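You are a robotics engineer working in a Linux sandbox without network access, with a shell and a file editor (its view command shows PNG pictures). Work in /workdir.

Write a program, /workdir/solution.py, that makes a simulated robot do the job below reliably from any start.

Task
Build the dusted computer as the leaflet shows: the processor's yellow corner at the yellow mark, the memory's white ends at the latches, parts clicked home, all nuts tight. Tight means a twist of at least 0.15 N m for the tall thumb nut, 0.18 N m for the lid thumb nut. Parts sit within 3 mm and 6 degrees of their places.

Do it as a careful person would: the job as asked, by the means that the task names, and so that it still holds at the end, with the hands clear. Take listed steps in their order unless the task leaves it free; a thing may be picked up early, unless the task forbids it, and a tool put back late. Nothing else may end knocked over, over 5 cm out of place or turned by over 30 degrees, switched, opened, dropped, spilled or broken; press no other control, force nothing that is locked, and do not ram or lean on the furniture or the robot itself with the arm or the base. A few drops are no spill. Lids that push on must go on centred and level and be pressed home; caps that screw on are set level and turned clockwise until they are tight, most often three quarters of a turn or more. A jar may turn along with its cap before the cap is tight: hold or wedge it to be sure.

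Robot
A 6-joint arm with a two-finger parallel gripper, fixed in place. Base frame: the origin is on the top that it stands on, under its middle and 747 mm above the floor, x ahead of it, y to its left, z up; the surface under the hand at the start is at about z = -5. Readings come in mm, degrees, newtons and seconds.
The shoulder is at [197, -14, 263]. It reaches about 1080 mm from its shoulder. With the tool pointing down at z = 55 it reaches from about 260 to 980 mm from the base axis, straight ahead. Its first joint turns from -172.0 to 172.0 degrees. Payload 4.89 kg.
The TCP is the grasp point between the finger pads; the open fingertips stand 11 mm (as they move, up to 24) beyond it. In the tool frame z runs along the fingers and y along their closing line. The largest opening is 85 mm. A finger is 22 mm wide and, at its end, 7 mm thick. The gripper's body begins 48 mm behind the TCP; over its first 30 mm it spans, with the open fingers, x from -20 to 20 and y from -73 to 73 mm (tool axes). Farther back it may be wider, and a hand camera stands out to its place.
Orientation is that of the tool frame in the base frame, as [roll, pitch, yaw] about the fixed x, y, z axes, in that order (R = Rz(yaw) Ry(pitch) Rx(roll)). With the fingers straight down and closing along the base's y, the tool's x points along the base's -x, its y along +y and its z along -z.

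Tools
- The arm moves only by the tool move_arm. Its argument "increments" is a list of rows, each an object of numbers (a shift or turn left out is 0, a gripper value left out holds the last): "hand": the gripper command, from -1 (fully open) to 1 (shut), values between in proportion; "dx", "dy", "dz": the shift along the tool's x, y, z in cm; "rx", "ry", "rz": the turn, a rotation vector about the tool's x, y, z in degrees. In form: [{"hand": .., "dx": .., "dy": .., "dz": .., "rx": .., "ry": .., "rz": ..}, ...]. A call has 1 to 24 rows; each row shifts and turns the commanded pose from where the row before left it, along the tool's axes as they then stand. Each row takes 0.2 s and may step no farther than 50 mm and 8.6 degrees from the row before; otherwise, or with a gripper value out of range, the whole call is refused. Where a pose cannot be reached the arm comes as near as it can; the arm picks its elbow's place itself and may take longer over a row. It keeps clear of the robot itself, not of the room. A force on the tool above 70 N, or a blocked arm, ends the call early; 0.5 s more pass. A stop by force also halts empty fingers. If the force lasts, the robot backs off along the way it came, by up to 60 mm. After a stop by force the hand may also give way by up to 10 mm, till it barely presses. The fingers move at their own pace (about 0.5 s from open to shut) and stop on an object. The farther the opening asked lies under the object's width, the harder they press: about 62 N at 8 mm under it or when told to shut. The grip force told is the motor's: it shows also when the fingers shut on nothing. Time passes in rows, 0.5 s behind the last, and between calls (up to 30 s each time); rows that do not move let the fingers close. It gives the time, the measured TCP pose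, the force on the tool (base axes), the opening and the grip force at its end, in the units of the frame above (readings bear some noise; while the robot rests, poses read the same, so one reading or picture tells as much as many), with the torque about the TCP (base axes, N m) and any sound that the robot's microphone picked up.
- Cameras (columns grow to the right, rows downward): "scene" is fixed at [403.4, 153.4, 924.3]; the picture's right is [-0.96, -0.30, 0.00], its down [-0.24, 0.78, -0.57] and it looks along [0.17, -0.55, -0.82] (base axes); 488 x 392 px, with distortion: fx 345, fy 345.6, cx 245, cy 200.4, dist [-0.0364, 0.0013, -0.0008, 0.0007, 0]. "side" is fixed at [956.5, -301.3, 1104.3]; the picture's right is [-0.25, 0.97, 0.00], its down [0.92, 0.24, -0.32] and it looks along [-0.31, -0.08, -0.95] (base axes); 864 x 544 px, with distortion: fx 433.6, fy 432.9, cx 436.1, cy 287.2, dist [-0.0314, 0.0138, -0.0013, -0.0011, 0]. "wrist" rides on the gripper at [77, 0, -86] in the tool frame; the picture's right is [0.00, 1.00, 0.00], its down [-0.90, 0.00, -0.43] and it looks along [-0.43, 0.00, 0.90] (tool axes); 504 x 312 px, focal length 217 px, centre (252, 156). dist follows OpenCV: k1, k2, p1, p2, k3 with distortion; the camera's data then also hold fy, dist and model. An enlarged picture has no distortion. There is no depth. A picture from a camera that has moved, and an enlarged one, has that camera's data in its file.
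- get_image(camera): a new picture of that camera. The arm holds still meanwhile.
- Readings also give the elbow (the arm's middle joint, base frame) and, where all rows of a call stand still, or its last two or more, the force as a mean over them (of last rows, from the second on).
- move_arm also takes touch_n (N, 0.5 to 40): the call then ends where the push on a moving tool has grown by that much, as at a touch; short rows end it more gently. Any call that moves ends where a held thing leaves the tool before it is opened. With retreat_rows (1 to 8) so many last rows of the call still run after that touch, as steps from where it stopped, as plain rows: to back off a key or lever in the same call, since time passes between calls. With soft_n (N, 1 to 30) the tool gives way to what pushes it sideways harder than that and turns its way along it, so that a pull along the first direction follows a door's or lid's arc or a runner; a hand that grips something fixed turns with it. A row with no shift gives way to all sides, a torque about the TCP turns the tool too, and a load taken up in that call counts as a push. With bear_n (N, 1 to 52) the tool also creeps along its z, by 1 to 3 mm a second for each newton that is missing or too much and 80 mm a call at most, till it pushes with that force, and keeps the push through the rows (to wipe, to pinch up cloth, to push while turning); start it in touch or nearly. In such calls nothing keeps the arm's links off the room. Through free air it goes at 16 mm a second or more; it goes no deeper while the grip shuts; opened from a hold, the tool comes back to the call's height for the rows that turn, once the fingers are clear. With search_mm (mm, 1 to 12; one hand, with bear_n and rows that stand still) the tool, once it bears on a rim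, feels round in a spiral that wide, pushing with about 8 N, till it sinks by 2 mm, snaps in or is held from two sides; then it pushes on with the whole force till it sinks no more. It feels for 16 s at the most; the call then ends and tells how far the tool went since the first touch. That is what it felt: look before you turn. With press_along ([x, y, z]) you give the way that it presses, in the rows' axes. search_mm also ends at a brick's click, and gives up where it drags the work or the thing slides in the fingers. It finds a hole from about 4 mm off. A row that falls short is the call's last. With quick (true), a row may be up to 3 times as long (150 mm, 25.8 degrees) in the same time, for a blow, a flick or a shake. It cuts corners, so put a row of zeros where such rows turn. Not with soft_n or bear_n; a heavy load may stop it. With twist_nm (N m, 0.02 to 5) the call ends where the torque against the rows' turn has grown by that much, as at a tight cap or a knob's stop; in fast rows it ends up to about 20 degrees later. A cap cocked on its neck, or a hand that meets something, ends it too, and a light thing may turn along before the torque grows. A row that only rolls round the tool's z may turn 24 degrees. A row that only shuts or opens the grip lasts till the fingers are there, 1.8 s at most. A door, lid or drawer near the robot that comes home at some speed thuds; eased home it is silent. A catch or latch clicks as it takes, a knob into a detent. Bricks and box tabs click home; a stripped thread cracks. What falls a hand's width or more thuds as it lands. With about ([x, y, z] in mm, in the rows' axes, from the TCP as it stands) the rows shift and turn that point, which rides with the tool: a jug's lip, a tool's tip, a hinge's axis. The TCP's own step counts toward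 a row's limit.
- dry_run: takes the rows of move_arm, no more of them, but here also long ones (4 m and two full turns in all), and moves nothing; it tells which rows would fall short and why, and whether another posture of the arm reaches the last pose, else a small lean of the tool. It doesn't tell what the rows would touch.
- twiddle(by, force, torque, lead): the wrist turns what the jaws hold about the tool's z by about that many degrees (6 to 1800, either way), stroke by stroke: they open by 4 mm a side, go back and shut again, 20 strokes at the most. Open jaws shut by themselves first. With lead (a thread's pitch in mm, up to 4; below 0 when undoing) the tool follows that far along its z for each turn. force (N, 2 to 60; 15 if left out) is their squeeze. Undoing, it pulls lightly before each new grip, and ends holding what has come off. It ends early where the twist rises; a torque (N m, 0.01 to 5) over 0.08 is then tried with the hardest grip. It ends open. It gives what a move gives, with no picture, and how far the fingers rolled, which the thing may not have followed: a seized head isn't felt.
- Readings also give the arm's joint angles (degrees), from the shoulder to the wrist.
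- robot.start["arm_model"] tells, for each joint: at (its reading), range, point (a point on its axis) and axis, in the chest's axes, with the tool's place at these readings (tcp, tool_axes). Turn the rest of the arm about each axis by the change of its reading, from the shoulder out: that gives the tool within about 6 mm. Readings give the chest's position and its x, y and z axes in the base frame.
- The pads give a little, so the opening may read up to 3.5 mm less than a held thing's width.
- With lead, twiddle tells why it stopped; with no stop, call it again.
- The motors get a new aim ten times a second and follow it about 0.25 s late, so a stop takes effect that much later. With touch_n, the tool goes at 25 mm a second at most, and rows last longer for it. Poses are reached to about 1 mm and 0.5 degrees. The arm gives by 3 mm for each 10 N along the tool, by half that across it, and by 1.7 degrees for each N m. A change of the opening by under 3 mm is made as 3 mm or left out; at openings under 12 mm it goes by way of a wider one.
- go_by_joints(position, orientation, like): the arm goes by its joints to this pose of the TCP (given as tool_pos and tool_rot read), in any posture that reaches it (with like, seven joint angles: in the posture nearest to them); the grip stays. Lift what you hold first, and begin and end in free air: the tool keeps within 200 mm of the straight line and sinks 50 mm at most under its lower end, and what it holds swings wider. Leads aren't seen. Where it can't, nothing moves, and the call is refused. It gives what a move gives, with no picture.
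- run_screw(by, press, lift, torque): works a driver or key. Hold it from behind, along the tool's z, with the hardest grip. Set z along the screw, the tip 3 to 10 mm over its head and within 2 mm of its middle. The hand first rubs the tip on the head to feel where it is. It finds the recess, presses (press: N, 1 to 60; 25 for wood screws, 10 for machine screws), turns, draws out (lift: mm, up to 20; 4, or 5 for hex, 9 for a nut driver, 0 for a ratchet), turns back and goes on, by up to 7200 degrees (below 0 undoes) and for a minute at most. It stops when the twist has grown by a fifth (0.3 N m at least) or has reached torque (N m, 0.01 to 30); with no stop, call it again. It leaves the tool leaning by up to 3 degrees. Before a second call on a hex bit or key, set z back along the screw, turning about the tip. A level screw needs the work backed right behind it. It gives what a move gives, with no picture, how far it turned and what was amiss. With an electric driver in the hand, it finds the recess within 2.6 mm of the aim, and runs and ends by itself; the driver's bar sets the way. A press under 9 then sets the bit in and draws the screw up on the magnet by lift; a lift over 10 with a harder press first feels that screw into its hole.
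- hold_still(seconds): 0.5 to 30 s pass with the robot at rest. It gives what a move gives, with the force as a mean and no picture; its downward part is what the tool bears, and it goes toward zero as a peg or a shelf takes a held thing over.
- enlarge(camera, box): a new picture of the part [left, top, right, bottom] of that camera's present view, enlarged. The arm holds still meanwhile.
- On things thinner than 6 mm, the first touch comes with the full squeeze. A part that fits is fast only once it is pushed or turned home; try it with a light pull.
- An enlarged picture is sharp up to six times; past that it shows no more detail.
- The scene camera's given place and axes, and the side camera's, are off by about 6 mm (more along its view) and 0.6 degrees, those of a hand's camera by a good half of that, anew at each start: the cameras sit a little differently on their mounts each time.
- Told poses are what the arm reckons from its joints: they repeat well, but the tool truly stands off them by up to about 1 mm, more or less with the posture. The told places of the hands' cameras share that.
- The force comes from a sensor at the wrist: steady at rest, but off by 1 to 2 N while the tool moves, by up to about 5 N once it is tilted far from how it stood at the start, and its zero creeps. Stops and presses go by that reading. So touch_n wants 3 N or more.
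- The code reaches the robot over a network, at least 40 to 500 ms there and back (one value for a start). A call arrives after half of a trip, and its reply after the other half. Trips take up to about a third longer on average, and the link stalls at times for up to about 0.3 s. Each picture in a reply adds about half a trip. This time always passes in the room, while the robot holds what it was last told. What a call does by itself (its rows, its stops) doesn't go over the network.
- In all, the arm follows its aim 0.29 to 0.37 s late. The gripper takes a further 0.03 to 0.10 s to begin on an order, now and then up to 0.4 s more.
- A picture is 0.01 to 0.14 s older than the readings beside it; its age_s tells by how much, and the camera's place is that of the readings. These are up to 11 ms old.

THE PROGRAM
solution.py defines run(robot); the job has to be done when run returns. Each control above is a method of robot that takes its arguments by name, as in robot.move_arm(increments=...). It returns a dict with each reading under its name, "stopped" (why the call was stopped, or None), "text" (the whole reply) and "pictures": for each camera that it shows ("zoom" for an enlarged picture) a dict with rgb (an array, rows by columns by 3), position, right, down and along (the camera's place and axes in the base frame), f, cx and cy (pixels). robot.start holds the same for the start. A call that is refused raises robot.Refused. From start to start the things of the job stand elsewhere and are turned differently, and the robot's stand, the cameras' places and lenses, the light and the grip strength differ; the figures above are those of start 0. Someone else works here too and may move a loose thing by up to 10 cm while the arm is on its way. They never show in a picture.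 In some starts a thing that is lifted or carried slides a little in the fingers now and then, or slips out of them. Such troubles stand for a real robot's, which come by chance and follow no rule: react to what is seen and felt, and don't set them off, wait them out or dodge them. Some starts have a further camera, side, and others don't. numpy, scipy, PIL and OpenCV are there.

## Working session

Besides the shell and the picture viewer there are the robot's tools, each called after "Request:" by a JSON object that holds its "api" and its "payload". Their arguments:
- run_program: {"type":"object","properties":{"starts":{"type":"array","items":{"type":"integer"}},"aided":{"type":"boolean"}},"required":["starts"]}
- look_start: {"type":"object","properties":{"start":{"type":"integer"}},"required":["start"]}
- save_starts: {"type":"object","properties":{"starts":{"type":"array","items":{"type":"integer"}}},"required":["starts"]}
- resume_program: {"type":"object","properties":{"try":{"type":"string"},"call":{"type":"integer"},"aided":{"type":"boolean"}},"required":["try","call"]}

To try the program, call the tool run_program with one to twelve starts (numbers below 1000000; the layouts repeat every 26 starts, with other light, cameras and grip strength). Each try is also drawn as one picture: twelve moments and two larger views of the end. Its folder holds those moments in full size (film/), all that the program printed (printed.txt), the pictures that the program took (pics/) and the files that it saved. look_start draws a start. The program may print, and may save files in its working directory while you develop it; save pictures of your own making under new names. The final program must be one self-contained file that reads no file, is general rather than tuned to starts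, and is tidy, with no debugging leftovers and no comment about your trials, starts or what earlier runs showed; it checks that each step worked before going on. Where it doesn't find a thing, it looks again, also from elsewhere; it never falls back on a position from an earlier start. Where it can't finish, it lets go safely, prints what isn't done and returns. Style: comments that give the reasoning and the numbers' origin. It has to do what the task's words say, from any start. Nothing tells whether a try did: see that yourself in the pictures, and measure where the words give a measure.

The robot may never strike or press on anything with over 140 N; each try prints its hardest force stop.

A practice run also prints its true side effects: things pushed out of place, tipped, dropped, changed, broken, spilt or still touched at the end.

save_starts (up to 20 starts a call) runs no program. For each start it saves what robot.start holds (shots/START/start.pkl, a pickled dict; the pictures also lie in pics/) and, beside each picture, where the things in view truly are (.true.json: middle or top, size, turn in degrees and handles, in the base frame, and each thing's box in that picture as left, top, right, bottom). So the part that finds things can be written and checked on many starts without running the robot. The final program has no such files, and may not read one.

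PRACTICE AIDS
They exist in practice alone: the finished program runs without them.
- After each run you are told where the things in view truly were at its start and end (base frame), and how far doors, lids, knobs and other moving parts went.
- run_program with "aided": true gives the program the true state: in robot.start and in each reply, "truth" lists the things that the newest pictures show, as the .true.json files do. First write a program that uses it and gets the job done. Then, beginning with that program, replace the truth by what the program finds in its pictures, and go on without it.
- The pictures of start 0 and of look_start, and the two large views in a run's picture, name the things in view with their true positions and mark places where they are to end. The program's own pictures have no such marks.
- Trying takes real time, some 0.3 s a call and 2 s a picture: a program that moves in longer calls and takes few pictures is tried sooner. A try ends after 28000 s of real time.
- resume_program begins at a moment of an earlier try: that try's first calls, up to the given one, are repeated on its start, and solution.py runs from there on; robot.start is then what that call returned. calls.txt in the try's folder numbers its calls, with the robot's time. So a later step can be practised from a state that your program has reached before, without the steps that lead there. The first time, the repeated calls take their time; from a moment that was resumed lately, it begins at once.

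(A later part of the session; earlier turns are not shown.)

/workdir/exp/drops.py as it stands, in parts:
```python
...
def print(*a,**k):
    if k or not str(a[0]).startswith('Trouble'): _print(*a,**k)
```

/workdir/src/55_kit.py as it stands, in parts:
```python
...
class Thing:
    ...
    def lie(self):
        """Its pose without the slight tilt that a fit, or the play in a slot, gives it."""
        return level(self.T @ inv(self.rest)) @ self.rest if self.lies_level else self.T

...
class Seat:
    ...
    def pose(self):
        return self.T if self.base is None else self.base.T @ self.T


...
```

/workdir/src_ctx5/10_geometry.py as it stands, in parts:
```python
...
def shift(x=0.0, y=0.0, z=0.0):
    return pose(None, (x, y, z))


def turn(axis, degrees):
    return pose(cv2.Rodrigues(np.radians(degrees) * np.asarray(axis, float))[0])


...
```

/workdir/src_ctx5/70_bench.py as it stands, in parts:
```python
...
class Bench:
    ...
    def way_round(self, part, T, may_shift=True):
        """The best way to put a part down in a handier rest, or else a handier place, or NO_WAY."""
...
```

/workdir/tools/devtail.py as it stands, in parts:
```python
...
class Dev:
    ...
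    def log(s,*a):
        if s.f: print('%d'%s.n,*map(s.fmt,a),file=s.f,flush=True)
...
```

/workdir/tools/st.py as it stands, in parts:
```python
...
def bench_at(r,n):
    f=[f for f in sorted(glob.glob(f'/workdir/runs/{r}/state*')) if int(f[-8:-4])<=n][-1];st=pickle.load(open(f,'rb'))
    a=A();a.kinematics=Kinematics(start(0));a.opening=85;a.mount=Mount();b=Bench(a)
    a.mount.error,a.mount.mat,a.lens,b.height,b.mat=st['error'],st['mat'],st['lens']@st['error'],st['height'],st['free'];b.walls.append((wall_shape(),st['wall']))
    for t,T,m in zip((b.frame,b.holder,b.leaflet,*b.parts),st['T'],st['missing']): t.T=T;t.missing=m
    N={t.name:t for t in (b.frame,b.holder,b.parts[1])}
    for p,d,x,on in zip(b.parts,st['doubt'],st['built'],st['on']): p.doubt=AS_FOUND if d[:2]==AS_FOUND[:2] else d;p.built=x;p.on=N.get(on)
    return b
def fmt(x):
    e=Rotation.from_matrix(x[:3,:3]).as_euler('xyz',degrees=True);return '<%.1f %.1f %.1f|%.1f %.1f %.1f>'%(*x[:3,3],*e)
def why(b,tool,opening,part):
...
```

```bash
cd /workdir && cat src/50_things.py; cat tools/st.py; cat exp/drops.py; cat tools/build.py; ls tools exp runs
```

```text
# ------------------------------------------------------------------ things
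# Sizes are those of the kit, measured in close-up pictures. Each part's own
# frame has z up as it is built in, with the origin under its middle.

def frame_shape():
    s = Shape(3)
    s.box(0, 0, 259.6, 199.6, 0, 7, top_only=True)
    s.box(-25, 0, 170, 170, 14, 16, top_only=True)  # main board
    for i, j in CORNERS:
        s.rod(120 * i, 90 * j, 6, 8, 90)  # post
        if i == j:
            s.rod(120 * i, 90 * j, 3, 90, 103)  # stud for the lid
        corner = np.array([-40 + 22 * i, 18 + 22 * j, 24])  # guide of the processor's socket
        s.line(corner, corner - 10 * i * X)
        s.line(corner, corner - 10 * j * Y)
    s.box(-40, 18, 44, 44, 16, 20.9)  # processor's socket
    s.rect(-40, 18, 33.9, 33.9, 20.9)
    s.rect(-40, 18, 13.8, 13.8, 20.9)
    for y in (-26, 62):
        s.rod(-40, y, 2, 26, 42.6)  # stud for the heat sink
    for x in (18, 44):
        s.box(x, 12, 8.2, 139.8, 16, 24.4)  # memory slot
        s.box(x, -60.3, 7.9, 4.7, 16, 29)  # its latch
    s.box(-60, -70, 31.8, 8.3, 16, 24.5)  # card slot
    s.box(22, -75, 55.8, 13.8, 16, 27)  # power socket
    s.box(94, 0, 14.1, 107, 8, 32)  # drive bay
    for y, width, top in ((-31, 17.8, 31.7), (-6, 16, 41.8), (18, 16, 41.8), (50, 31.8, 27.7)):
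        s.box(-101.4, y, 19, width, 16, top, top_only=True)  # port
    for k in range(7):
        s.rod(-82, 12 * k - 20, 2.8, 16, 23.7, top_only=True)  # capacitor
    s.spot("green", *lattice((-8, 4), (-55, -20, 20, 50, 80), (16,)), *lattice((-70, -55), (-55, -30, 60, 80), (16,)),
           *lattice((-104, -85, -30), (-79, -55), (16,)), *lattice((31, 56), (-40, 70), (16,)))
    s.spot("dark", *lattice((67, 124), (-70, -25, 25, 70), (8,)), *lattice((-95, -30, 30, 95), (-95, 95), (8,)),
           *lattice((-125,), (-70, -50, 75), (8,)))
    s.beside("not dark", *lattice((-136, 136), (-70, 0, 70), (4,)), *lattice((-95, 0, 95), (-106, 106), (4,)))
    s.spot("grey", (-101, -31, 32), (-101, -6, 42), (-101, 18, 42), (-101, 44, 28), (-101, 58, 28))
    return s


def holder_shape():
    s = Shape(3)
    s.box(0, 0, 249.4, 149.4, 0, 16)
    s.rect(90, -35, 10.6, 53, 16)  # the spare slot; the others are hidden by what stands in them
    s.solid(90, 40, 27, 27, 16, 25)  # the processor's pedestal
    s.spot("pale", *lattice((5, 55, 115), (-66, 66), (16,)), (60, 0, 16), (115, 0, 16), (-25, -68, 16), (-25, 68, 16))
    s.beside("red", *lattice((-104, -64), (-40, 5, 55), (34,)))
    s.beside("blue", (30, -20, 50), (30, 10, 50))
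    return s


def leaflet_shape():
    """The sloping sheet's lowest row of pictures, which is what a view from above the work shows."""
    def on_sheet(*points):
        return list(apply(shift(0, -96.5, 5.7) @ turn(X, 60), np.array([(x, y, 0) for x, y in points])))

    s = Shape(4)
    for a, b in itertools.pairwise(on_sheet((-209.5, 95), (-209.5, 0), (209.5, 0), (209.5, 95))):
        s.line(a, b)
    s.loop(on_sheet((-66.5, 87.5), (3.5, 72.5), (5.5, 51), (-15, 12), (-86.5, 30), (-85, 51)))
    s.loop(on_sheet((78, 13), (163, 13), (163, 78.3), (78, 78.3)))
    s.spot("paper", *on_sheet(*itertools.product((-105, 20, 62, 180), (20, 45, 70)), (-170, 6), (-45, 5), (120, 5)))
    s.spot("ink", *on_sheet((-62, 37), (-40, 21), (-10, 45), (82, 45), *itertools.product((100, 150), (17, 75))))
    return s


def leaflet_bulk():
    """The sloping leaflet as a stair of boxes."""
    s = Shape(1)
    for k in range(1, 9):
        front = -100 + 150 * (k - 1) / 8
        s.solid(0, (front + 100) / 2, 430, 100 - front, 0, 272 * k / 8)
    return s


def wall_shape():
    """The wall behind the table, from the middle of the mat's front rim."""
    s = Shape(1)
    s.solid(0, 675 + 200, 4000, 400, -100, 2000)
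    return s


def stand_shape():
    """The robot's own plate, mast and first joint, and the unseen room behind them, in the base frame."""
    s = Shape(1)
    s.solid(20, -48, 295, 370, -20, 112)
    s.solid(-80, -175, 40, 40, 0, 1200, True)
    s.solid(60, 0, 140, 140, 0, 340, True)
    s.solid(-140 - 200, 0, 400, 800, -100, 2000)
    return s


def processor_shape():
    s = Shape(1)
    s.box(0, 0, 37.5, 37.5, 0, 1.6)
    s.box(0, 0, 32.8, 32.8, 1.6, 4.2)
    s.line((-15.8, -4.5, 4.4), (-4.5, -15.8, 4.4))
    s.spot("gold", (-13, -13, 4.7), (-13.5, -10, 4.7), (-10, -13.5, 4.7))
    s.spot("pale", (0, 0, 4.7), (12, 12, 4.7), (12, -12, 4.7), (-12, 12, 4.7))
    s.spot("green", *lattice((-17.8, 17.8), (-10, 10), (1.9,)), *lattice((-10, 10), (-17.8, 17.8), (1.9,)),
           *lattice((-10, 10), (-10, 10), (0,)))
    return s


def sink_shape():
    s = Shape(1.2)
    s.box(0, 0, 51.8, 52, 0, 24.1)
    s.box(0, 0, 17.9, 103.4, 0, 2.9)
    for y in (-44, 44):
        s.ring(0, y, 2.77, 2.9)
    for i, j in CORNERS:
        s.rod(20 * i, 20 * j, 1.55, 24.1, 28.8)
    s.spot("striped", *lattice((-20, 0, 20), (-20, 0, 20), (24.1,)))
    s.spot("pale", *lattice((-6, 6), (-49, -43, -37, 37, 43, 49), (3,)))
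    s.beside("not striped", *lattice((-25, 25), (-45, 45), (0,)), *lattice((-42, 42), (-15, 15), (12,)))
    return s


def fan_shape():
    s = Shape(1.2)
    s.box(0, 0, 49.9, 49.9, 0, 13.8)
    s.ring(0, 0, 22.5, 13.8)
    s.ring(0, 0, 8.5, 13.8)
    for i, j in CORNERS:
        s.ring(20 * i, 20 * j, 2, 13.8)
    s.spot("pale", (0, 0, 14), *lattice((-4.5, 4.5), (-4.5, 4.5), (14,)))
    s.spot("not pale", *lattice((-12, 12), (-6, 6), (14,)), *lattice((-6, 6), (-12, 12), (14,)))
    s.spot("dark", *lattice((-22, 22), (-15, 15, -22, 22), (14,)), *lattice((-15, 15), (-22, 22), (14,)))
    s.beside("not dark", *lattice((-31, 31), (-10, 0, 10), (7,)), *lattice((-10, 0, 10), (-31, 31), (7,)))
    return s


def tall_nut_shape():
    s = Shape(1)
    s.rod(0, 0, 12.45, 26, 36.9)
    s.rod(0, 0, 7, 0, 26)
    s.ring(0, 0, 2.2, 0)
    s.ring(0, 0, 2.2, 36.9)
    s.spot("gold", *lattice((3,), (-4.5, 0, 4.5), (2, 10, 20)), *lattice((3,), (-10, 0, 10), (28, 35)))
    s.beside("not gold", *lattice((0,), (-11, 11), (2, 9, 16)), *lattice((0,), (-5, 5), (-6, 45)),
           *lattice((0,), (-17, 17), (31,)))
    return s


def lid_nut_shape():
    s = Shape(1)
    s.rod(0, 0, 14, 4.2, 15)
    s.solid(0, 0, 16, 16, 0, 4.2, True)
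    s.ring(0, 0, 8, 0)
    s.ring(0, 0, 3.2, 0)
    s.ring(0, 0, 3.2, 15)
    s.spot("blue", *lattice((-7, 7), (-7, 7), (15,)), (10, 0, 15), (-10, 0, 15), (0, 10, 15), (0, -10, 15))
    s.beside("not blue", *lattice((-16, 16), (-16, 16), (6,)), (22, 0, 6), (-22, 0, 6), (0, 22, 6), (0, -22, 6))
    return s


def memory_shape():
    s = Shape(4)
    s.box(0, 0, 7.1, 133, 7.5, 34)
    s.solid(0, 0, 1.6, 133, 0, 7.5)  # contacts
    s.rect(0, 0, 1.6, 133, 0)
    s.loop([(-3.55, -52.3, 11), (-3.55, -52.3, 34), (3.55, -52.3, 34), (3.55, -52.3, 11)])  # rim of the white end
    s.spot("red", *lattice((0,), (-46, -20, 10, 40, 56, 62), (34,)), *lattice((-3.5, 3.5), (-40, 10, 60), (25,)))
    s.spot("gold", *lattice((-0.8, 0.8), (-40, 0, 40), (4,)))
    s.spot("pale", (0, -57, 34), (0, -62, 34), (3.5, -59, 25), (-3.5, -59, 25))
    return s


def card_shape():
    s = Shape(2.5)
    s.box(0, 0, 69.5, 4.9, 8, 49.7)
    s.box(-26, 0, 17.8, 11.7, 26, 42.2)  # port
    s.box(0, 0, 25, 1.6, 0, 8)
    s.spot("gold", *lattice((-9, 1, 9), (-0.8, 0.8), (4,)))
    s.spot("blue", *lattice((-28, 0, 28), (0,), (49.7,)), *lattice((0, 26), (-2.5, 2.5), (20, 34)))
    s.spot("grey", *lattice((-30, -22), (-5.9, 5.9), (34,)), *lattice((-26,), (-4.3, 4.3), (42.2,)))
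    return s


def power_shape():
    s = Shape(1)
    s.box(0, 0, 51.1, 8.4, 0, 12)
    s.box(0, 0, 48, 10, 12, 35.9)
    s.spot("orange", *lattice((-19, 0, 19), (-5, 5), (17, 31)), (-15, 0, 36), (15, 0, 36))
    s.spot("grey", *lattice((-20, 0, 20), (-4.2, 4.2), (6,)))
    s.beside("not orange", (0, 0, 45), (0, 0, -9), (32, 0, 24), (-32, 0, 24))
    return s


def drive_shape():
    s = Shape(3)
    s.box(0, 0, 7, 99.8, 0, 69.9)
    for x in (-3.5, 3.5):
        s.loop([(x, -35, 27.6), (x, 35, 27.6), (x, 35, 63.7), (x, -35, 63.7)])  # label
    s.spot("grey", *lattice((0,), (-40, 0, 40), (70,)), *lattice((-3.5, 3.5), (-43, 43), (20, 60)))
    s.spot("pale", *lattice((-3.5, 3.5), (-31, 31), (44, 60)))
    return s


def lid_shape():
    s = Shape(2.5)
    for z in (0, 4):
        s.rect(0, 0, 259.5, 199.5, z)
    s.rect(0, 0, 211.8, 156, 4)  # window
    s.box(0, 0, 78, 15, 4.5, 26.5)  # handle
    for k in (-1, 1):
        s.solid(117.83 * k, 0, 23.85, 199.5, 0, 4)
        s.solid(0, 88.87 * k, 259.5, 21.75, 0, 4)
        s.ring(120 * k, 90 * k, 3.8, 4)
    s.spot("dark", *lattice((0, -28, 28), (0,), (26.5,)), *lattice((-118, 118), (-60, 0, 60), (4,)),
           *lattice((-100, -50, 0, 50, 100), (-89, 89), (4,)))
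    s.beside("not dark", *lattice((-80, 0, 80), (-55, 55), (4,)))
    return s


def lid_bulk():
    s = lid_shape()
    s.solid(0, 0, 212, 156, 0, 4)  # the pane, which does not show
    return s


def fingertip(opening):
    """How far the fingertips stand beyond the TCP: they swing on links 57 mm long."""
    return np.sqrt(57.15 ** 2 - (opening / 2 - 4.9) ** 2) - 32.4


def finger_links(opening):
    """One finger's links as (from, to) in the tool's y and z, with their half width in x."""
    knuckle = np.array([opening / 2 + 7.5, fingertip(opening) - 43])
    joint = knuckle + (17.5, -7)
    return ((knuckle, np.array([13, -77]), 19.5), (knuckle, joint, 14),
            (joint, np.array([60, -65 - opening / 4]), 13))


def hand_shape(opening):
    """The fingers as the hand's camera sees them, in the tool frame."""
    s = Shape(1)
    tip = fingertip(opening)
    for side in (-1, 1):
        s.solid(0, side * (opening / 2 + 3.6), 22, 7.2, tip - 37.5, tip)
        s.solid(0, side * (opening / 2 + 10.5), 15, 7.5, tip - 40, tip - 5.5)
        for a, b, half_width in finger_links(opening):
            for y, z in np.linspace(a, b, 2 + int(norm(b - a) / 15)):
                s.solid(0, side * y, 2 * half_width, 17, z - 9, z + 9)
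    return s


@lru_cache(maxsize=None)
def hand_balls(opening):
    """The hand as balls (x, y, z, radius) in the tool frame."""
    tip = fingertip(opening)
    finger = [lattice((-11, 11), opening / 2 + np.array([0, 7]), tip - np.array([0, 10, 20]), (0,)),  # its edges
              lattice((-7.5, 0, 7.5), (opening / 2 + 3.5,), tip - np.arange(3.5, 38, 7.5), (3.5,)),
              lattice((-3.5, 3.5), (opening / 2 + 10.5,), tip - np.arange(10, 38, 8), (3.5,))]
    for a, b, half_width in finger_links(opening):
        for y, z in np.linspace(a, b, 2 + int(norm(b - a) / 12)):
            finger.append(lattice((7 - half_width, half_width - 7), (y,), (z,), (7,)))
    finger = np.vstack(finger)
    body = [lattice((0,), (-26, 0, 26), (-80, -95), (17,)), lattice((0,), (-12, 12), (-63,), (16,)),
            lattice((0,), (0,), (-122, -145), (42,)), lattice((-42,), (-9, 9), (-95, -108), (18,)),
            [(81, 0, -97, 22), (55, 0, -112, 10)]]  # palm, motor, its side box, camera on its bracket
    return np.vstack([finger, finger * (1, -1, 1, 1), *body])


"helpers: bench from a state file"
exec(open('/workdir/tools/dev.py').read())
class A: pass
def bench_at(r,n):
    f=[f for f in sorted(glob.glob(f'/workdir/runs/{r}/state*')) if int(f[-8:-4])<=n][-1];st=pickle.load(open(f,'rb'))
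    a=A();a.kinematics=Kinematics(start(0));a.opening=85;a.mount=Mount();b=Bench(a)
    a.mount.error,a.mount.mat,a.lens,b.height,b.mat=st['error'],st['mat'],st['lens']@st['error'],st['height'],st['free'];b.walls.append((wall_shape(),st['wall']))
    for t,T,m in zip((b.frame,b.holder,b.leaflet,*b.parts),st['T'],st['missing']): t.T=T;t.missing=m
    N={t.name:t for t in (b.frame,b.holder,b.parts[1])}
    for p,d,x,on in zip(b.parts,st['doubt'],st['built'],st['on']): p.doubt=AS_FOUND if d[:2]==AS_FOUND[:2] else d;p.built=x;p.on=N.get(on)
    return b
def fmt(x):
    e=Rotation.from_matrix(x[:3,:3]).as_euler('xyz',degrees=True);return '<%.1f %.1f %.1f|%.1f %.1f %.1f>'%(*x[:3,3],*e)
def why(b,tool,opening,part):
    s=b.arm.kinematics.solve(tool)
    if s is None: return 'no ik'
    o='j%s'%s[0].round().astype(int)
    for k,(a,c,r) in enumerate(s[2]):
        for w,(wall,T) in enumerate(b.walls):
            d=wall.distance(apply(inv(T),np.linspace(a,c,9))).min()-r-10
            if d<15: o+=' link%d wall%d %.0f'%(k,w,d)
    W=b.walls;b.walls=[];o+=' gap %.1f'%b.clearance(tool,opening,b.obstacles(part));b.walls=W
    return o
_b=Builder.build
MOST_TRIES=9
DROPS={'processor':1,'heat sink':1,'tall nut':1.5,'fan':1,'memory stick':1.5,'network card':1,'power module':1,'drive':1,'lid':1,'lid nut':1.5}
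def _build(self):
    DEV.drops=dict(DROPS);P=self.bench.parts
    while True:
        try: return _b(self)
        except Hopeless as h:
            DEV.restore=lambda b:True
            k=next(k for k,p in enumerate(P) if not p.built);DEV.log('TROUBLE GIVEUP',P[k].name,h);print('GIVEUP',h)
            self.leave()
            for j in {1:(1,2,3,4),10:(10,11,12)}.get(k,(k,)): P[j].built=P[j].snaps=True;P[j].name+=' skipped'
Builder.build=_build
_print=print
def print(*a,**k):
    if k or not str(a[0]).startswith('Trouble'): _print(*a,**k)
"build.py [final] [state.pkl] [extra.py]"
import sys,glob,re,base64,zlib
s='\n\n\n'.join(open(f).read().strip('\n') for f in sorted(glob.glob('/workdir/src/*.py')))+'\n'
if 'final' in sys.argv:
    s=s.replace('DEV.restore(self) or ','')
    s=''.join(l for l in s.splitlines(True) if not l.lstrip().startswith('DEV.'))
    assert 'DEV' not in s
else:
    st=[a for a in sys.argv if a.endswith('.pkl')]
    for a in sys.argv[1:]:
        if a.endswith('.py'): s+='\n'+open(a).read()
    s+='\nSTATE=%r\n'%(base64.b64encode(zlib.compress(open(st[0],'rb').read())) if st else None)+open('/workdir/tools/devtail.py').read()
compile(s,'solution.py','exec');open('/workdir/solution.py','w').write(s);print(len(s.splitlines()),'lines')
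exp:
base.py
dropdata.py
drops.py
dry.py
e1.py
e2.py
e3.py
e4.py
e5.py
e6.py
near.py
tw.py

runs:
003_start0
004_start0
005_start0
006_start0
006_start17
006_start20
008_start1
008_start11
008_start17
008_start18
008_start20
008_start24
008_start25
008_start3
008_start6
008_start8
009_start0
010_start0
011_start0
012_start0
013_start0
014_start0
015_start0
016_start0
017_start0
018_start0
019_start0
020_start0
021_start0
022_start0
023_start1
023_start6
024_start1
024_start6
025_start11
025_start17
025_start20
025_start24
025_start3
025_start8
026_start0
027_start1
027_start17
027_start24
027_start3
027_start6
027_start8
028_start1
028_start34
028_start37
028_start46
028_start50
028_start52
029_start2
029_start4
029_start5
029_start50
029_start7
029_start9
030_start4

tools:
ba.py
build.py
case.py
clue.py
col.py
det.py
det2.py
dev.py
devtail.py
drops.py
ed.py
far.py
feas.py
hand.py
hues.py
inhand.py
l
lay.py
leaf.py
leaf2.py
lg
loc.py
m.py
meas1.py
meas2.py
meas3.py
mont.py
pick.py
plan.py
ps.py
reach.py
selfc.py
slides.py
st.py
tl.py
tr
v.py
```

```bash
cd /workdir && cp -r src src_ctx6 && cat src/30_vision.py; cat tools/devtail.py; cat tools/ed.py
```

```text
# ------------------------------------------------------------------ vision

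def camera_pose(picture):
    axes = np.array([picture["right"], picture["down"], picture["along"]], float).T
    return pose(Rotation.from_matrix(axes).as_matrix(), picture["position"])


def sample(image, pixels):
    """Bilinear samples at an array of pixel positions (pixel centres lie at halves)."""
    flat_pixels = (pixels.reshape(-1, 2) - 0.5).astype(np.float32)
    padded = np.zeros((-(-max(len(flat_pixels), 1) // 1024) * 1024, 2), np.float32)
    padded[:len(flat_pixels)] = flat_pixels
    values = cv2.remap(image, padded.reshape(-1, 1024, 2), None, cv2.INTER_LINEAR, borderMode=cv2.BORDER_REPLICATE)
    return values.reshape(len(padded), -1)[:len(flat_pixels)].reshape(pixels.shape[:-1] + image.shape[2:])


class Mount:
    """How a camera truly sits against how it is told to, its colour cast, and the mat's colour in its pictures."""

    def __init__(self):
        self.error = np.eye(4)
        self.cast = np.zeros(3, np.float32)  # logarithms of its gains for red, green and blue
        self.mat = None


class View:
    """A picture with its camera. Blinds are (shape, pose) pairs that stand in its way."""

    def __init__(self, picture, mount, blinds=()):
        self.rgb = np.asarray(picture["rgb"])
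        self.told, self.mount, self.blinds = camera_pose(picture), mount, list(blinds)
        self.focal, self.centre = picture["f"], np.array([picture["cx"], picture["cy"]])
        self.size = np.array(self.rgb.shape[1::-1])
        self.mat = np.log(np.float32(np.median(self.rgb, (0, 1)) if mount.mat is None else mount.mat) + 4) - mount.cast
        # The root evens out contrast between dark and bright things; the
        # scaling evens out the exposure.
        bright = max(np.percentile(self.rgb, 90), 30)
        self.tones = cv2.GaussianBlur(np.sqrt(self.rgb / bright).astype(np.float32), (0, 0), 0.7)

    @property
    def camera(self):
        return self.told @ self.mount.error

    @cached_property
    def hues(self):
        """For each pixel the logarithms of red / green, blue / green and brightness / the mat's,
        and how much that brightness varies within a few millimetres."""
        logs = np.log(cv2.GaussianBlur(self.rgb.astype(np.float32), (0, 0), 0.8) + 4) - self.mount.cast
        bright = logs.mean(2) - self.mat.mean()
        width = 2 * self.focal / max(self.told[2, 3], 100)
        ripple = cv2.GaussianBlur(abs(bright - cv2.GaussianBlur(bright, (0, 0), width / 2)), (0, 0), 1.5 * width)
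        return np.dstack([logs[..., 0] - logs[..., 1], logs[..., 2] - logs[..., 1], bright, ripple])

    def likeness(self, colour, points=None):
        """How like a colour the picture is, at points or all over, from 0 to 1; "not ..." is the reverse."""
        if colour.startswith("not "):
            return 1 - self.likeness(colour[4:], points)
        hues = self.hues if points is None else sample(self.hues, self.project(points))
        if colour == "striped":
            return np.clip(hues[..., 3] / 0.08 - 0.4, 0, 1)
        if colour == "mat":
            beyond = (hues[..., :3] - (self.mat[[0, 2, 1]] - self.mat[1])) ** 2 / MAT_RANGE ** 2
        else:
            low, high = np.float32(COLOURS[colour]).T
            beyond = (hues[..., :3] - np.clip(hues[..., :3], low, high)) / HUE_BLUR
        return np.exp(-np.einsum("...k,...k", beyond, beyond))

    def project(self, points, T=None, camera=None):
        to_camera = inv(self.camera if camera is None else camera)
        local = apply(to_camera if T is None else to_camera @ T, points)
        return self.centre + self.focal * local[..., :2] / np.maximum(local[..., 2:], 1)

    def inside(self, pixels, margin=2):
        return ((pixels > margin) & (pixels < self.size - margin)).all(-1)

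    def on_plane(self, pixels, height):
        """Where the sight lines through pixels meet a level plane."""
        slopes = (np.asarray(pixels, float) - self.centre) / self.focal
        rays = np.concatenate([slopes, np.ones_like(slopes[..., :1])], -1) @ self.camera[:3, :3].T
        eye = self.camera[:3, 3]
        return eye + rays * (height - eye[2]) / np.minimum(rays[..., 2:], -1e-3)

    def scale(self, point):
        """Pixels for each millimetre at a point."""
        return self.focal / max(apply(inv(self.camera), point)[2], 1)

    def sees(self, points, shape, T, others=()):
        """Which of a shape's points are in the picture with nothing before them."""
        eye = self.camera[:3, 3]
        seen = self.inside(self.project(points, T))
        seen[seen] = ~shape.hides(points[seen], apply(inv(T), eye))
        for other, place in [*self.blinds, *others]:
            seen[seen] = ~other.hides(apply(inv(place) @ T, points[seen]), apply(inv(place), eye), 0.3)
        return seen

    def faces(self, spots, shape, T, others=()):
        """Which of a shape's spots show their colour: those seen at more than a grazing 12 degrees."""
        if shape.distance(spots).min() < -1:  # spots inside a thing stand for its whole body
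            return self.sees(spots, Shape(1), T, others)
        sight = apply(inv(T), self.camera[:3, 3]) - spots
        return self.sees(spots, shape, T, others) & (shape.distance(spots + 3 * sight / norm(sight)[:, None]) > 0.6)

    def outline(self, shape, T, others=()):
        """A shape's visible edge points (own frame), their pixels and their normals in the picture."""
        points, tangents = shape.outline(apply(inv(T), self.camera[:3, 3]))
        seen = self.sees(points, shape, T, others)
        points, tangents = points[seen], tangents[seen]
        pixels = self.project(points, T)
        along = self.project(points + 0.1 * tangents, T) - pixels
        # An edge that points at the eye shrinks to a dot and has no direction.
        keep = norm(along) > 0.025 * self.scale(T[:3, 3])
        along = along[keep] / norm(along[keep])[:, None]
        return points[keep], pixels[keep], along[:, ::-1] * (1, -1)

    def edges_near(self, pixels, normals, reach):
        """The offset along each normal to the likeliest edge, and that edge's contrast."""
        steps = np.arange(-int(reach) - 2, int(reach) + 3)
        tangents = normals[:, ::-1] * (-1, 1)
        across = pixels[:, None] + steps[:, None] * normals[:, None]
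        profile = sum(sample(self.tones, across + k * tangents[:, None]) for k in (-3, -1.5, 0, 1.5, 3)) / 5
        slope = norm(profile[:, 2:] - profile[:, :-2])
        left, middle, right = slope[:, :-2], slope[:, 1:-1], slope[:, 2:]
        peaks = (middle >= left) & (middle > right)
        # Nearness counts as well as contrast, or a bold neighbour would win over the true edge.
        merit = peaks * np.sqrt(np.maximum(middle - FAINT_EDGE / 2, 0)) * np.exp(-(steps[2:-2] / reach) ** 2)
        best = np.arange(len(pixels)), merit.argmax(1)
        bend = np.minimum(left[best] - 2 * middle[best] + right[best], -1e-6)
        offset = steps[2:-2][best[1]] + np.clip(0.5 * (left[best] - right[best]) / bend, -0.5, 0.5)
        return offset, middle[best] * (merit[best] > 0)


FAINT_EDGE = 0.035  # contrast in tones over two pixels; the grain reaches about half of it


class Fit:
    """A fitted pose, with the share of its edge points that have an edge close by."""

    def __init__(self, T, support, count):
        self.T, self.support, self.count, self.merit = T, support, count, 0.0


def best_of(fits):
    return max(fits, key=lambda fit: fit.merit, default=Fit(None, 0.0, 0))


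def match_edges(views, shape, T, reach_mm, others):
    matches = []
    for view in views:
        points, pixels, normals = view.outline(shape, T, others)
        if len(points):
            scale = view.scale(apply(T, points.mean(0)))
            reach = max(2.0, reach_mm * scale)
            offset, contrast = view.edges_near(pixels, normals, reach)
            weight = np.clip(contrast / FAINT_EDGE - 0.7, 0, 2) / 2
            matches.append((view, points, normals, pixels + offset[:, None] * normals, weight, reach, scale))
    return matches


def fit_edges(views, shape, guess, doubt, reach_mm, others=(), pivot=np.eye(4), mount=None, start=np.zeros(6)):
    """Move a shape from a guessed pose till its edges lie on those in the pictures.

    doubt gives how far the guess may be off (three shifts, three turns) in the
    frame pivot, which is fixed to the shape; it holds what a picture cannot
    tell. With mount, the camera's mounting error is fitted along with it.
    """
    doubt = np.r_[doubt, MOUNT_DOUBT] if mount else np.asarray(doubt, float)
    x = np.r_[start, to_twist(mount.error)] if mount else start

    def placed(x):
        return guess @ pivot @ from_twist(x[:6]) @ inv(pivot)

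    def misses(x):
        T = placed(x)
        return np.concatenate([
            ((view.project(points, T, view.told @ from_twist(x[6:]) if mount else None) - found) * normals).sum(1)
            for view, points, normals, found, *_ in matches])

    reaches = [reach_mm]
    while reaches[-1] > 0.4:
        reaches.append(0.7 * reaches[-1])
    for reach in reaches + reaches[-1:]:
        matches = match_edges(views, shape, placed(x), reach, others)
        if sum(len(match[1]) for match in matches) < 12:
            return Fit(guess, 0.0, 0)
        weight, width, scale = (np.concatenate([np.broadcast_to(m[k], len(m[1])) for m in matches]) for k in (4, 5, 6))
        miss = misses(x)
        slopes = np.array([(misses(x + step) - miss) / 0.01 for step in 0.01 * np.eye(len(x))]).T
        for _ in range(4):
            # Neighbouring points share their errors, so each counts as a third of the window.
            trust = weight / (1 + (miss / (0.35 * width)) ** 2) ** 2 / (0.35 * width) ** 2
            step = -np.linalg.solve(slopes.T @ (trust[:, None] * slopes) + np.diag(doubt ** -2.0),
                                    slopes.T @ (trust * miss) + x / doubt ** 2)
            x, miss = x + step, miss + slopes @ step
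        if mount:
            mount.error = from_twist(x[6:])
    close = (abs(miss) < np.maximum(1.0, 0.3 * scale)) & (weight > 0.15)
    return Fit(placed(x), close.mean(), len(close))


def fit_closely(views, shape, guess, doubt, others, pivot):
    """A fit that is begun from several sides, since a single one can be caught by a neighbouring edge."""
    def offset(fit):
        return to_twist(inv(guess @ pivot) @ fit.T @ pivot)

    def best(starts, reach):
        fits = [fit_edges(views, shape, guess, doubt, reach, others, pivot, start=start) for start in starts]
        for fit in fits:
            fit.merit = fit.support * colour_score(views, shape, fit.T, others)
        return max(fits, key=lambda fit: fit.support + fit.merit / 4 - 0.02 * norm(offset(fit) / doubt) ** 2)

    # The shifts and turns that move the farthest edges by a millimetre.
    sizes = np.repeat([1, np.degrees(1 / norm(apply(inv(pivot), shape.points)).max())], 3)
    fit = Fit(guess, 0.0, 0)
    for nudge, reach in ((3.5, 2), (2, 1.3), (3.5, 2), (1, 0.8)):
        if nudge == 1 or fit.support < 0.75:
            steps = nudge * np.diag(sizes)[2 * np.array(doubt) > nudge * sizes]
            fit = best(offset(fit) + np.vstack([np.zeros(6), steps, -steps]), reach)
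    return fit


MOUNT_DOUBT = (4, 4, 5, 0.4, 0.4, 0.4)  # a hand camera is off by a good 3 mm and 0.3 degrees


# The ranges of View.hues that each colour covers under changing light.
COLOURS = {
    "blue": ((-1.6, -0.22), (0.38, 1.2), (-1.4, 0.3)),
    "dark": ((-0.18, 0.04), (-0.02, 0.2), (-3.0, -0.5)),
    "gold": ((-0.02, 0.28), (-2.5, -0.6), (-1.0, 0.8)),
    "green": ((-1.3, -0.42), (-0.4, 0.0), (-1.3, 0.0)),
    "grey": ((-0.14, 0.04), (-0.02, 0.16), (-0.9, 1.5)),
    "ink": ((-0.7, 0.4), (-0.4, 0.5), (-3.0, -0.55)),
    "orange": ((0.25, 0.8), (-1.8, -0.33), (-0.7, 0.5)),
    "pale": ((-0.14, 0.04), (-0.05, 0.13), (0.05, 2.0)),
    "paper": ((-0.14, 0.06), (-0.14, 0.14), (-0.3, 2.0)),
    "red": ((0.45, 1.8), (-0.6, 0.3), (-1.3, 0.2)),
}
HUE_BLUR = np.float32([0.1, 0.13, 0.25])
MAT_RANGE = np.float32([0.09, 0.09, 0.55])


def colour_score(views, shape, T, others=(), surround=()):
    """How well a shape's visible spots have their colours: the geometric mean over its colours."""
    scores = []
    for colour, points in dict(surround, **shape.spots).items():
        seen = np.concatenate([view.likeness(colour, apply(T, points[view.faces(points, shape, T, others)]))
                               for view in views])
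        if len(seen):
            scores.append(seen.mean())
    return np.prod(scores) ** (1 / len(scores)) if scores else 0.0


def colour_search(view, shape, rest, period, middle, radius, most):
    """The poses on a level plane, within a radius of a middle, where the spots match best.

    rest is how the thing lies on the plane, and period the turn after which it looks the same.
    """
    spots = {colour: apply(rest, points) for colour, points in (shape.spots | shape.surround).items()}
    extent = max(norm(points[:, :2]).max() for points in spots.values())
    step = np.clip(extent / 20, 1.5, 4)
    inner, rim = int(radius / step) + 1, int(extent / step) + 2
    corner, side = middle[:2] - (inner + rim) * step, 2 * inner + 1
    lens = np.array([[view.focal, 0, view.centre[0] - 0.5], [0, view.focal, view.centre[1] - 0.5], [0, 0, 1]])
    picture = lru_cache(maxsize=None)(view.likeness)

    @lru_cache(maxsize=None)
    def from_above(colour, height):
        plane = np.array([[step, 0, corner[0]], [0, step, corner[1]], [0, 0, middle[2] + height], [0, 0, 1]])
        return cv2.warpPerspective(picture(colour), lens @ inv(view.camera)[:3] @ plane, (side + 2 * rim,) * 2,
                                   flags=cv2.INTER_LINEAR | cv2.WARP_INVERSE_MAP)

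    best, best_heading = np.zeros((2, side, side), np.float32)
    for heading in np.linspace(0, period, int(np.radians(period) * extent / step / 1.5) + 1, endpoint=False):
        score = 1
        for colour, points in spots.items():
            cells = np.rint(apply(turn(Z, heading), points) / step).astype(int)
            score = score * sum(from_above(colour, k * step)[rim + j:, rim + i:][:side, :side]
                                for i, j, k in cells) / len(cells)
        best_heading[score > best] = heading
        best = np.maximum(best, score)
    found = []
    while len(found) < most and best.max() > 0.3 ** len(spots):
        j, i = np.unravel_index(best.argmax(), best.shape)
        found.append(flat(*(corner + step * (rim + np.array([i, j]))), middle[2], best_heading[j, i]) @ rest)
        cv2.circle(best, (int(i), int(j)), int(extent / step / 4), 0, -1)
    return found


def sightings(view, shape, rest, period, middle, radius, others=(), most=8):
    """Fits of a shape in a view, each with a merit made of its colours and its edges, best first."""
    fits, reach = [], 3 + np.ptp(shape.points) / 60
    for guess in colour_search(view, shape, rest, period, np.asarray(middle, float), radius, most):
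        fit = fit_edges([view], shape, guess, (6, 6, 0.05, 0.02, 0.02, 10), reach, others, inv(rest))
        whole = len(shape.points) - shape.hides(shape.points, apply(inv(fit.T), view.camera[:3, 3])).sum()
        colours = colour_score([view], shape, fit.T, others, shape.surround)
        fit.merit = fit.support * min(1, fit.count / (0.7 * whole)) * colours
        fits.append(fit)
    return sorted(fits, key=lambda fit: -fit.merit)



import pickle, time, traceback, base64, zlib
np.set_printoptions(suppress=True, precision=2, linewidth=250, legacy='1.25')
class Dev:
    NAMES={'frame':'computer frame','holder':'parts holder','tall nut':'tall thumb nut','fan':'cooling fan','drive':'solid state drive','lid':'window lid','lid nut':'lid thumb nut'}
    def __init__(s): s.f=None;s.n=0;s.k=0;s.truth={};s.t0=time.time();s.t=0;s.bench=None
    def wrap(s,robot):
        s.f=open('log.txt','w');s.rng=np.random.default_rng(int(abs(robot.start['tool_pos'][0])*1000+time.time()))
        class R:
            start=robot.start;Refused=robot.Refused
            def __getattr__(_,name):
                def f(**kw):
                    s.n+=1;drop=name=='move_arm' and s.sabotage(kw)
                    r=getattr(robot,name)(**kw)
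                    if drop: s.log('DROP',r['text'].split('\n')[-1][:40]);s.n+=1;r=robot.move_arm(increments=[{'hand':1}])
                    s.take(r);return r
                return f
        s.take(robot.start);return R()
    drops={};fuse=None;holding=None;span=(3,32)
    def sabotage(s,kw):
        b=s.bench;held=b and b.held
        if held is not s.holding:
            s.holding=held;s.fuse=None
            if held and min(s.drops.get(held.name,0),0.35 if held.rest is not UPRIGHT else 0.6 if held.name[-3:] in('nut','ick') else 1)>s.rng.random(): s.fuse=int(s.rng.integers(*s.span));s.drops[held.name]-=1
        rows=kw['increments']
        if s.fuse is None or 'bear_n' in kw or 'hand' in rows[0]: return False
        if s.fuse>=len(rows): s.fuse-=len(rows);return False
        rows[s.fuse]['hand']=max(-1,1-2*(b.arm.opening+14)/85);kw['increments']=rows[:s.fuse+3];s.fuse=None
        return True
    def take(s,r):
        D={}
        for t in r.get('truth') or []: D.setdefault(t['name'],[]).append(t)
        s.truth.update(D)
    def fmt(s,x):
        if isinstance(x,(float,np.floating)): return '%.2f'%x
        if isinstance(x,np.ndarray) and x.shape==(4,4):
            e=Rotation.from_matrix(x[:3,:3]).as_euler('xyz',degrees=True);return '<%.1f %.1f %.1f|%.1f %.1f %.1f>'%(*x[:3,3],*e)
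        if isinstance(x,(list,tuple,np.ndarray)): return '['+' '.join(s.fmt(v) for v in x)+']'
        return str(x)
    def log(s,*a):
        if s.f: print('%d'%s.n,*map(s.fmt,a),file=s.f,flush=True)
    def call(s,arm,control,kw):
        r=arm.reply;o={k:v for k,v in kw.items() if k not in('increments','press_along')}
        known=('time','tool_pos','tool_rot','ft_force','ft_torque','grip_width','grasp_force','joint angles','elbow','chest','joints allow','mean force')
        extra=[l for l in r['text'].split('\n') if l and not l.startswith(known)]
        b=s.bench;rel=inv(b.frame.T)@arm.tool@(b.in_hand if b.held else np.eye(4)) if b and b.frame.T is not None else arm.tool
        s.log('  .',control[:5],len(kw.get('increments',())),*['%s=%s'%(k,s.fmt(v)) for k,v in o.items()],'t%d'%r['time'],rel,'F',(np.round(b.frame.T[:3,:3].T@r['ft_force'],1) if b and b.frame.T is not None else r['ft_force']),'w',r['grip_width'],r['grasp_force'],*extra)
    def keep(s,name,views,items=(),others=()):
        s.k+=1
        pickle.dump(dict(views=[dict(jpg=cv2.imencode('.jpg',v.rgb,[1,96,cv2.IMWRITE_JPEG_SAMPLING_FACTOR,0x111111])[1],told=v.told,f=v.focal,c=v.centre,blinds=[(b.solids,T) for b,T in v.blinds]) for v in views],error=views[0].mount.error,mat=views[0].mount.mat,cast=views[0].mount.cast,items=[(t.name,T) for t,T in items],others=[(b.solids,T) for b,T in others]),open('v%04d_%s.pkl'%(s.n,name.replace(' ','')),'wb'))
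    def seen(s,what,thing,fit,*a):
        e=''
        L=s.truth.get(s.NAMES.get(thing.name,thing.name))
        if L and fit.T is not None:
            m=apply(fit.T,(0,0,L[0]['size'][2]/2));t=min(L,key=lambda t:norm(m-t['centre']));e='err '+s.fmt(m-t['centre'])
        s.log(what,thing.name,fit.T,'sup',fit.support,fit.count,'merit',fit.merit,e,*a)
    def mark(s,label,builder):
        b=s.bench;a=b.arm
        st=dict(wall=b.walls[-1][1],missing=[t.missing for t in (b.frame,b.holder,b.leaflet,*b.parts)],doubt=[p.doubt for p in b.parts],n=s.n,error=a.mount.error,mat=a.mount.mat,cast=a.mount.cast,lens=a.told_lens,height=b.height,T=[t.T for t in (b.frame,b.holder,b.leaflet,*b.parts)],built=[p.built for p in b.parts],on=[p.on and p.on.name for p in b.parts],free=getattr(b,'mat',None))
        pickle.dump(st,open('state%04d.pkl'%s.n,'wb'));s.log('=====',label,'real %d'%(time.time()-s.t0))
    def restore(s,builder):
        s.bench=b=builder.bench;a=b.arm
        if not STATE: return False
        st=pickle.loads(zlib.decompress(base64.b64decode(STATE)));s.n+=st['n'];a.mount.cast=st.get('cast',a.mount.cast)
        a.mount.error,a.mount.mat,a.told_lens,b.height,b.mat=st['error'],st['mat'],st['lens'],st['height'],st['free'];b.walls.append((wall_shape(),st['wall']))
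        for t,T in zip((b.frame,b.holder,b.leaflet,*b.parts),st['T']): t.T=T;t.missing=T is None
        for t,m in zip((b.frame,b.holder,b.leaflet,*b.parts),st.get('missing',())): t.missing=m
        for p,d in zip(b.parts,st.get('doubt',())): p.doubt=AS_FOUND if d==AS_FOUND else d
        for p,x in zip(b.parts,st['built']): p.built=x
        N={t.name:t for t in (b.frame,b.holder,b.parts[1])}
        for k,p in enumerate(b.parts): p.on=N.get(st['on'][k]) if 'on' in st else p.seat.base if p.built else b.holder if p.berth else None
        return True
DEV=Dev()
_run=run
def run(robot):
    try: _run(DEV.wrap(robot))
    except Exception: DEV.log(traceback.format_exc());print(traceback.format_exc()[-700:])
    DEV.log('end real',time.time()-DEV.t0)
def sub(f,*pairs):
    import glob
    p=glob.glob(f'/workdir/src/{f}*')[0] if f[0].isdigit() else f;s=open(p).read()
    for a,b in zip(pairs[::2],pairs[1::2]):
        if isinstance(a,tuple):
            i=s.index(a[0]);j=s.index(a[1],i+1) if a[1] else len(s);s=s[:i]+b+s[j:]
        else:
            assert a in s,a
            s=s.replace(a,b,1)
    open(p,'w').write(s)
```

```bash
cd /workdir && python3 tools/tl.py 028_start1 | tail -22 | cut -c1-170; ls runs/028_start1/state* | tail -5; tail -3 runs/028_start1/calls.txt; cat tools/far.py; cat tools/feas.py
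```

```text
028_start1 
processor@278: w
heat sink@324: w
tall nut@367: w w w slip#227 L(.79 e0) L(networ .52 e1) w w
fan@672: w
memory stick@724: w w
network card@811: w
power module@863: w w w
drive@961: w
lid@1004: w astray#719 L(.86 e1) NOWAY#732++++++++++ 1453 end real 1398.63
runs/028_start1/state1288.pkl
runs/028_start1/state1329.pkl
runs/028_start1/state1370.pkl
runs/028_start1/state1411.pkl
runs/028_start1/state1452.pkl
1451 1725.0 s enlarge
1452 1725.3 s enlarge
1453 1728.5 s move_arm
"far.py part-index layouts: plannability after a move of up to 10 cm"
__name__='x';exec(open('/workdir/tools/feas.py').read())
for i in map(int,sys.argv[2:]):
    b=world(i);k=int(sys.argv[1]);p=b.parts[k]
    for q in b.parts[:k]: q.T=q.seat.pose;q.built=True;q.missing=False
    if p.T is None: continue
    T0=p.T;out=bearing(T0[:3,3]-b.arm.kinematics.root);o=[];t0=time.time()
    for d in (0,25,50,75,100):
        p.T=shift(*d*turn(Z,out)[:3,0])@T0
        w=b.direct_way(p,p.lie);w=b.way_round(p,p.lie) if w is NO_WAY else w
        o.append('%d:%s'%(norm((p.T[:3,3]-b.arm.kinematics.root)[:2]),'-' if w is NO_WAY else '%.0f'%w[0]))
        if w is NO_WAY: break
    print(i,'off radial',round(wrap(bearing(T0[:3,0])-out,180)),*o,'%.0fs'%(time.time()-t0),flush=True)
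exec(open('/workdir/tools/dev.py').read())
N={'frame':'computer frame','holder':'parts holder','tall nut':'tall thumb nut','fan':'cooling fan','drive':'solid state drive','lid':'window lid','lid nut':'lid thumb nut'}
class A: pass
def world(i):
    a=A();a.kinematics=Kinematics(start(0));a.opening=85
    b=Bench(a);parts=b.parts;T=truth(i)
    for t in (b.frame,b.holder,b.leaflet,*parts):
        L=T.get(N.get(t.name,t.name))
        if getattr(t,'berth',None) is not None: t.T=None if b.holder.T is None else t.berth.pose
        elif L: t.T=true_pose(L.pop())
        t.missing=t.T is None
    b.height=b.frame.T[2,3]-.5
    c,s,h=cv2.minAreaRect(np.float32(np.vstack([apply(t.T,t.corners(5))[:,:2] for t in (b.frame,b.holder,b.leaflet,*parts) if t.T is not None])));b.mat=flat(*c,0,h),np.array(s)/2
    return b
if __name__=='__main__':
  for i in map(int,sys.argv[1:]):
    b=world(i);o=[];t0=time.time()
    for p in b.parts:
        if p.T is not None:
            L=[]
            for _ in range(4):
                w=b.direct_way(p,p.lie)
                if w is not NO_WAY: L.append('%.0f'%w[0]);break
                w=b.way_round(p,p.lie)
                if w is NO_WAY: L.append('NONE');break
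                L.append('%.0f(%d:%.0f>%.0f)'%(w[0],w[1].cost,*[angle_between((T@w[1].T)[:3,2],-Z) for T in(p.T,w[2].pose)]));p.T=w[2].pose
            if L[0]=='NONE' or len(L)>2 or int(L[0].split('(')[0])>(120 if p.name in('tall nut','power module') else 60) or len(L)>1 and p.name not in('tall nut','power module'): o.append(p.name.split()[0]+' '+' '.join(L))
        p.T=p.seat.pose;p.built=True;p.missing=False
    print(i,'%.0fs'%(time.time()-t0),'; '.join(o),flush=True)
```

```bash
cd /workdir && cat > /tmp/a.py <<'E'
exec(open('/workdir/tools/st.py').read())
import re
for r in ('029_start7','029_start9'):
    L=open(f'runs/{r}/log.txt').read().split('\n')
    ks=[k for k,l in enumerate(L) if 'no free way' in l];k=ks[1];n=int(L[k].split()[0]);print(r,n,len(ks));print('\n'.join(x[:200] for x in L[k-3:k+1]))
    b=bench_at(r,n);p=b.parts[7];b.arm.tool=b.arm.aim=shift(*b.frame.T[:2,3],300)@turn(X,180)
    t=time.time();w=b.way_round(p,p.lie);print(time.time()-t,w[0],fmt(p.T))
    for tool in (p.lie@w[1].coming,w[2].pose@w[1].T):
      for z in (0,70,140,200,270,350): print(z,why(b,shift(z=z)@tool,85,p))
E
python3 /tmp/a.py
```

```text
029_start7 1756 5
1756 check network card <390.0 -567.0 -2.2|89.2 3.4 120.0> sup 0.80 1258 merit 0.00 err [-0.38 -0.52 1.19]
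1756 check power module <327.8 -440.5 -2.1|89.4 -0.7 -170.2> sup 0.87 2460 merit 0.00 err [0.78 0.25 0.13]
1756 way 100.60 <0.9 20.2 25.0|90.0 0.0 -40.0> <391.5 -490.4 27.6|90.0 -90.0 0.0>
1756 TROUBLE network card there is no free way for the arm
0.5499927997589111 100.5981125914718 <390.1 -566.9 -1.8|89.7 3.7 119.9>
0 j[-73  54   0 119 215  81  -9] gap 9.4
70 j[-73  43   0 121 207  81  -9] gap 20.2
140 j[-73  33   0 122 198  81  -9] gap 20.2
200 j[-73  24   0 122 189  81  -9] gap 22.1
270 j[-73  16   0 119 178  81  -9] gap 27.6
350 j[-73   9   0 114 165  81  -9] gap 360.2
0 j[-91  45   0 118 162  40  89] gap 20.6
70 j[-91  35   0 119 154  40  89] gap 90.6
140 j[-91  26   0 119 143  40  89] gap 97.9
200 j[-91  19   0 116 134  40  89] gap 99.6
270 j[-91  12   0 112 123  40  89] gap 290.6
350 j[-91   7   0 106 111  40  89] gap 370.6
029_start9 1467 8
1467 check network card <914.5 -198.7 5.0|90.9 -0.1 0.0> sup 0.87 1111 merit 0.00 err [557.57 74.29 -20.40]
1467 check lid <1028.8 -301.6 -2.5|-0.1 -0.1 177.4> sup 0.88 2637 merit 0.00 err [-0.21 1.36 0.50]
1467 way 130.29 <0.0 15.4 35.9|180.0 -65.0 -90.0> <30.0 0.0 3.0|0.0 0.0 90.0>
1467 TROUBLE network card there is no free way for the arm
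0.08209109306335449 130.24312604160974 <915.0 -198.6 4.6|90.7 -0.3 0.1>
0 j[ -30   84    0   13   84   69 -122] gap 3.6
70 j[ -30   81    0    9   77   69 -122] gap -inf
140 no ik
200 no ik
270 no ik
350 no ik
0 j[-44  50   0  92  83 122 -17] gap 7.0
70 j[-44  43   0  93  75 122 -17] gap 72.2
140 j[-44  37   0  91  68 122 -17] gap 147.0
200 j[-44  32   0  88  60 122 -17] gap 222.3
270 j[-44  28   0  83  51 122 -17] gap 292.3
350 j[-44  25   0  76  41 122 -17] gap 372.3
```

```bash
cd /workdir && cat src/20_shape.py | sed -n 55,123p
```

```text
    def rod(self, x, y, radius, foot, top, top_only=False):
        self.solid(x, y, 2 * radius, 2 * radius, foot, top, True)
        self.ring(x, y, radius, top)
        if not top_only:
            self.ring(x, y, radius, foot)
            self.barrels.append((x, y, radius, foot, top))

    def spot(self, colour, *points):
        self.spots[colour] = np.array([*self.spots.get(colour, ()), *points], float)

    def beside(self, colour, *points):
        self.surround[colour] = np.array(points, float)

    def outline(self, eye):
        """Edge points and tangents for an eye; a rod's flanks depend on where that is."""
        points, tangents = [self.points], [self.tangents]
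        for x, y, radius, foot, top in self.barrels:
            sight = eye[:2] - (x, y)
            for side in (-1, 1):
                angle = np.arctan2(sight[1], sight[0]) + side * np.arccos(min(1, radius / norm(sight)))
                start = np.array([x + radius * np.cos(angle), y + radius * np.sin(angle), foot])
                points.append(start + self._shares(top - foot, 2) * (top - foot) * Z)
                tangents.append(np.broadcast_to(Z, points[-1].shape))
        return np.vstack(points), np.vstack(tangents)

    def crossings(self, points, eye, grow):
        """For each solid, the share of the way from each point to the eye where it leaves that solid, or 0."""
        sight = eye - points
        sight[abs(sight) < 1e-9] = 1e-9
        for middle, half, is_round in self.solids:
            start = points - middle
            a, b = (-half - grow - start) / sight, (half + grow - start) / sight
            enter, leave = np.minimum(a, b).max(1), np.maximum(a, b).min(1)
            if is_round:
                square = (sight[:, :2] ** 2).sum(1)
                nearest = -(start[:, :2] * sight[:, :2]).sum(1) / square
                chord = nearest ** 2 - ((start[:, :2] ** 2).sum(1) - (half[0] + grow) ** 2) / square
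                chord = np.sqrt(np.maximum(chord, 0))
                enter, leave = np.maximum(enter, nearest - chord), np.minimum(leave, nearest + chord)
            yield leave * (np.maximum(enter, 0) < np.minimum(leave, 1))

    def hides(self, points, eye, grow=-0.12):
        """Which points a solid hides. Solids are shrunk a hair so as not to hide their own rims."""
        return sum(self.crossings(points, eye, grow), np.zeros(len(points))) > 0

    def skin(self, count):
        """Points strewn evenly over the surface, and the outward normals there."""
        points = RANDOM.uniform(self.points.min(0) - 1, self.points.max(0) + 1, (400 * count, 3))
        points = points[abs(self.distance(points) + 0.4) < 0.4][:count]
        return points, unit(np.stack([self.distance(points + e) - self.distance(points - e) for e in NUDGES], -1))

    def distance(self, points):
        """Distance of each point from the nearest solid, below zero inside."""
        if not self.solids:
            return np.full(len(points), np.inf)
        middle, half, is_round = map(np.array, zip(*self.solids))
        offset = points[:, None] - middle
        over = abs(offset) - half
        over[:, is_round, 0] = norm(offset[:, is_round, :2]) - half[is_round, 0]
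        over[:, is_round, 1] = -np.inf
        return (norm(np.maximum(over, 0)) + np.minimum(over.max(2), 0)).min(1)


CORNERS = ((1, 1), (-1, 1), (-1, -1), (1, -1))
NUDGES = 0.01 * np.eye(3)
RANDOM = np.random.default_rng(0)
```

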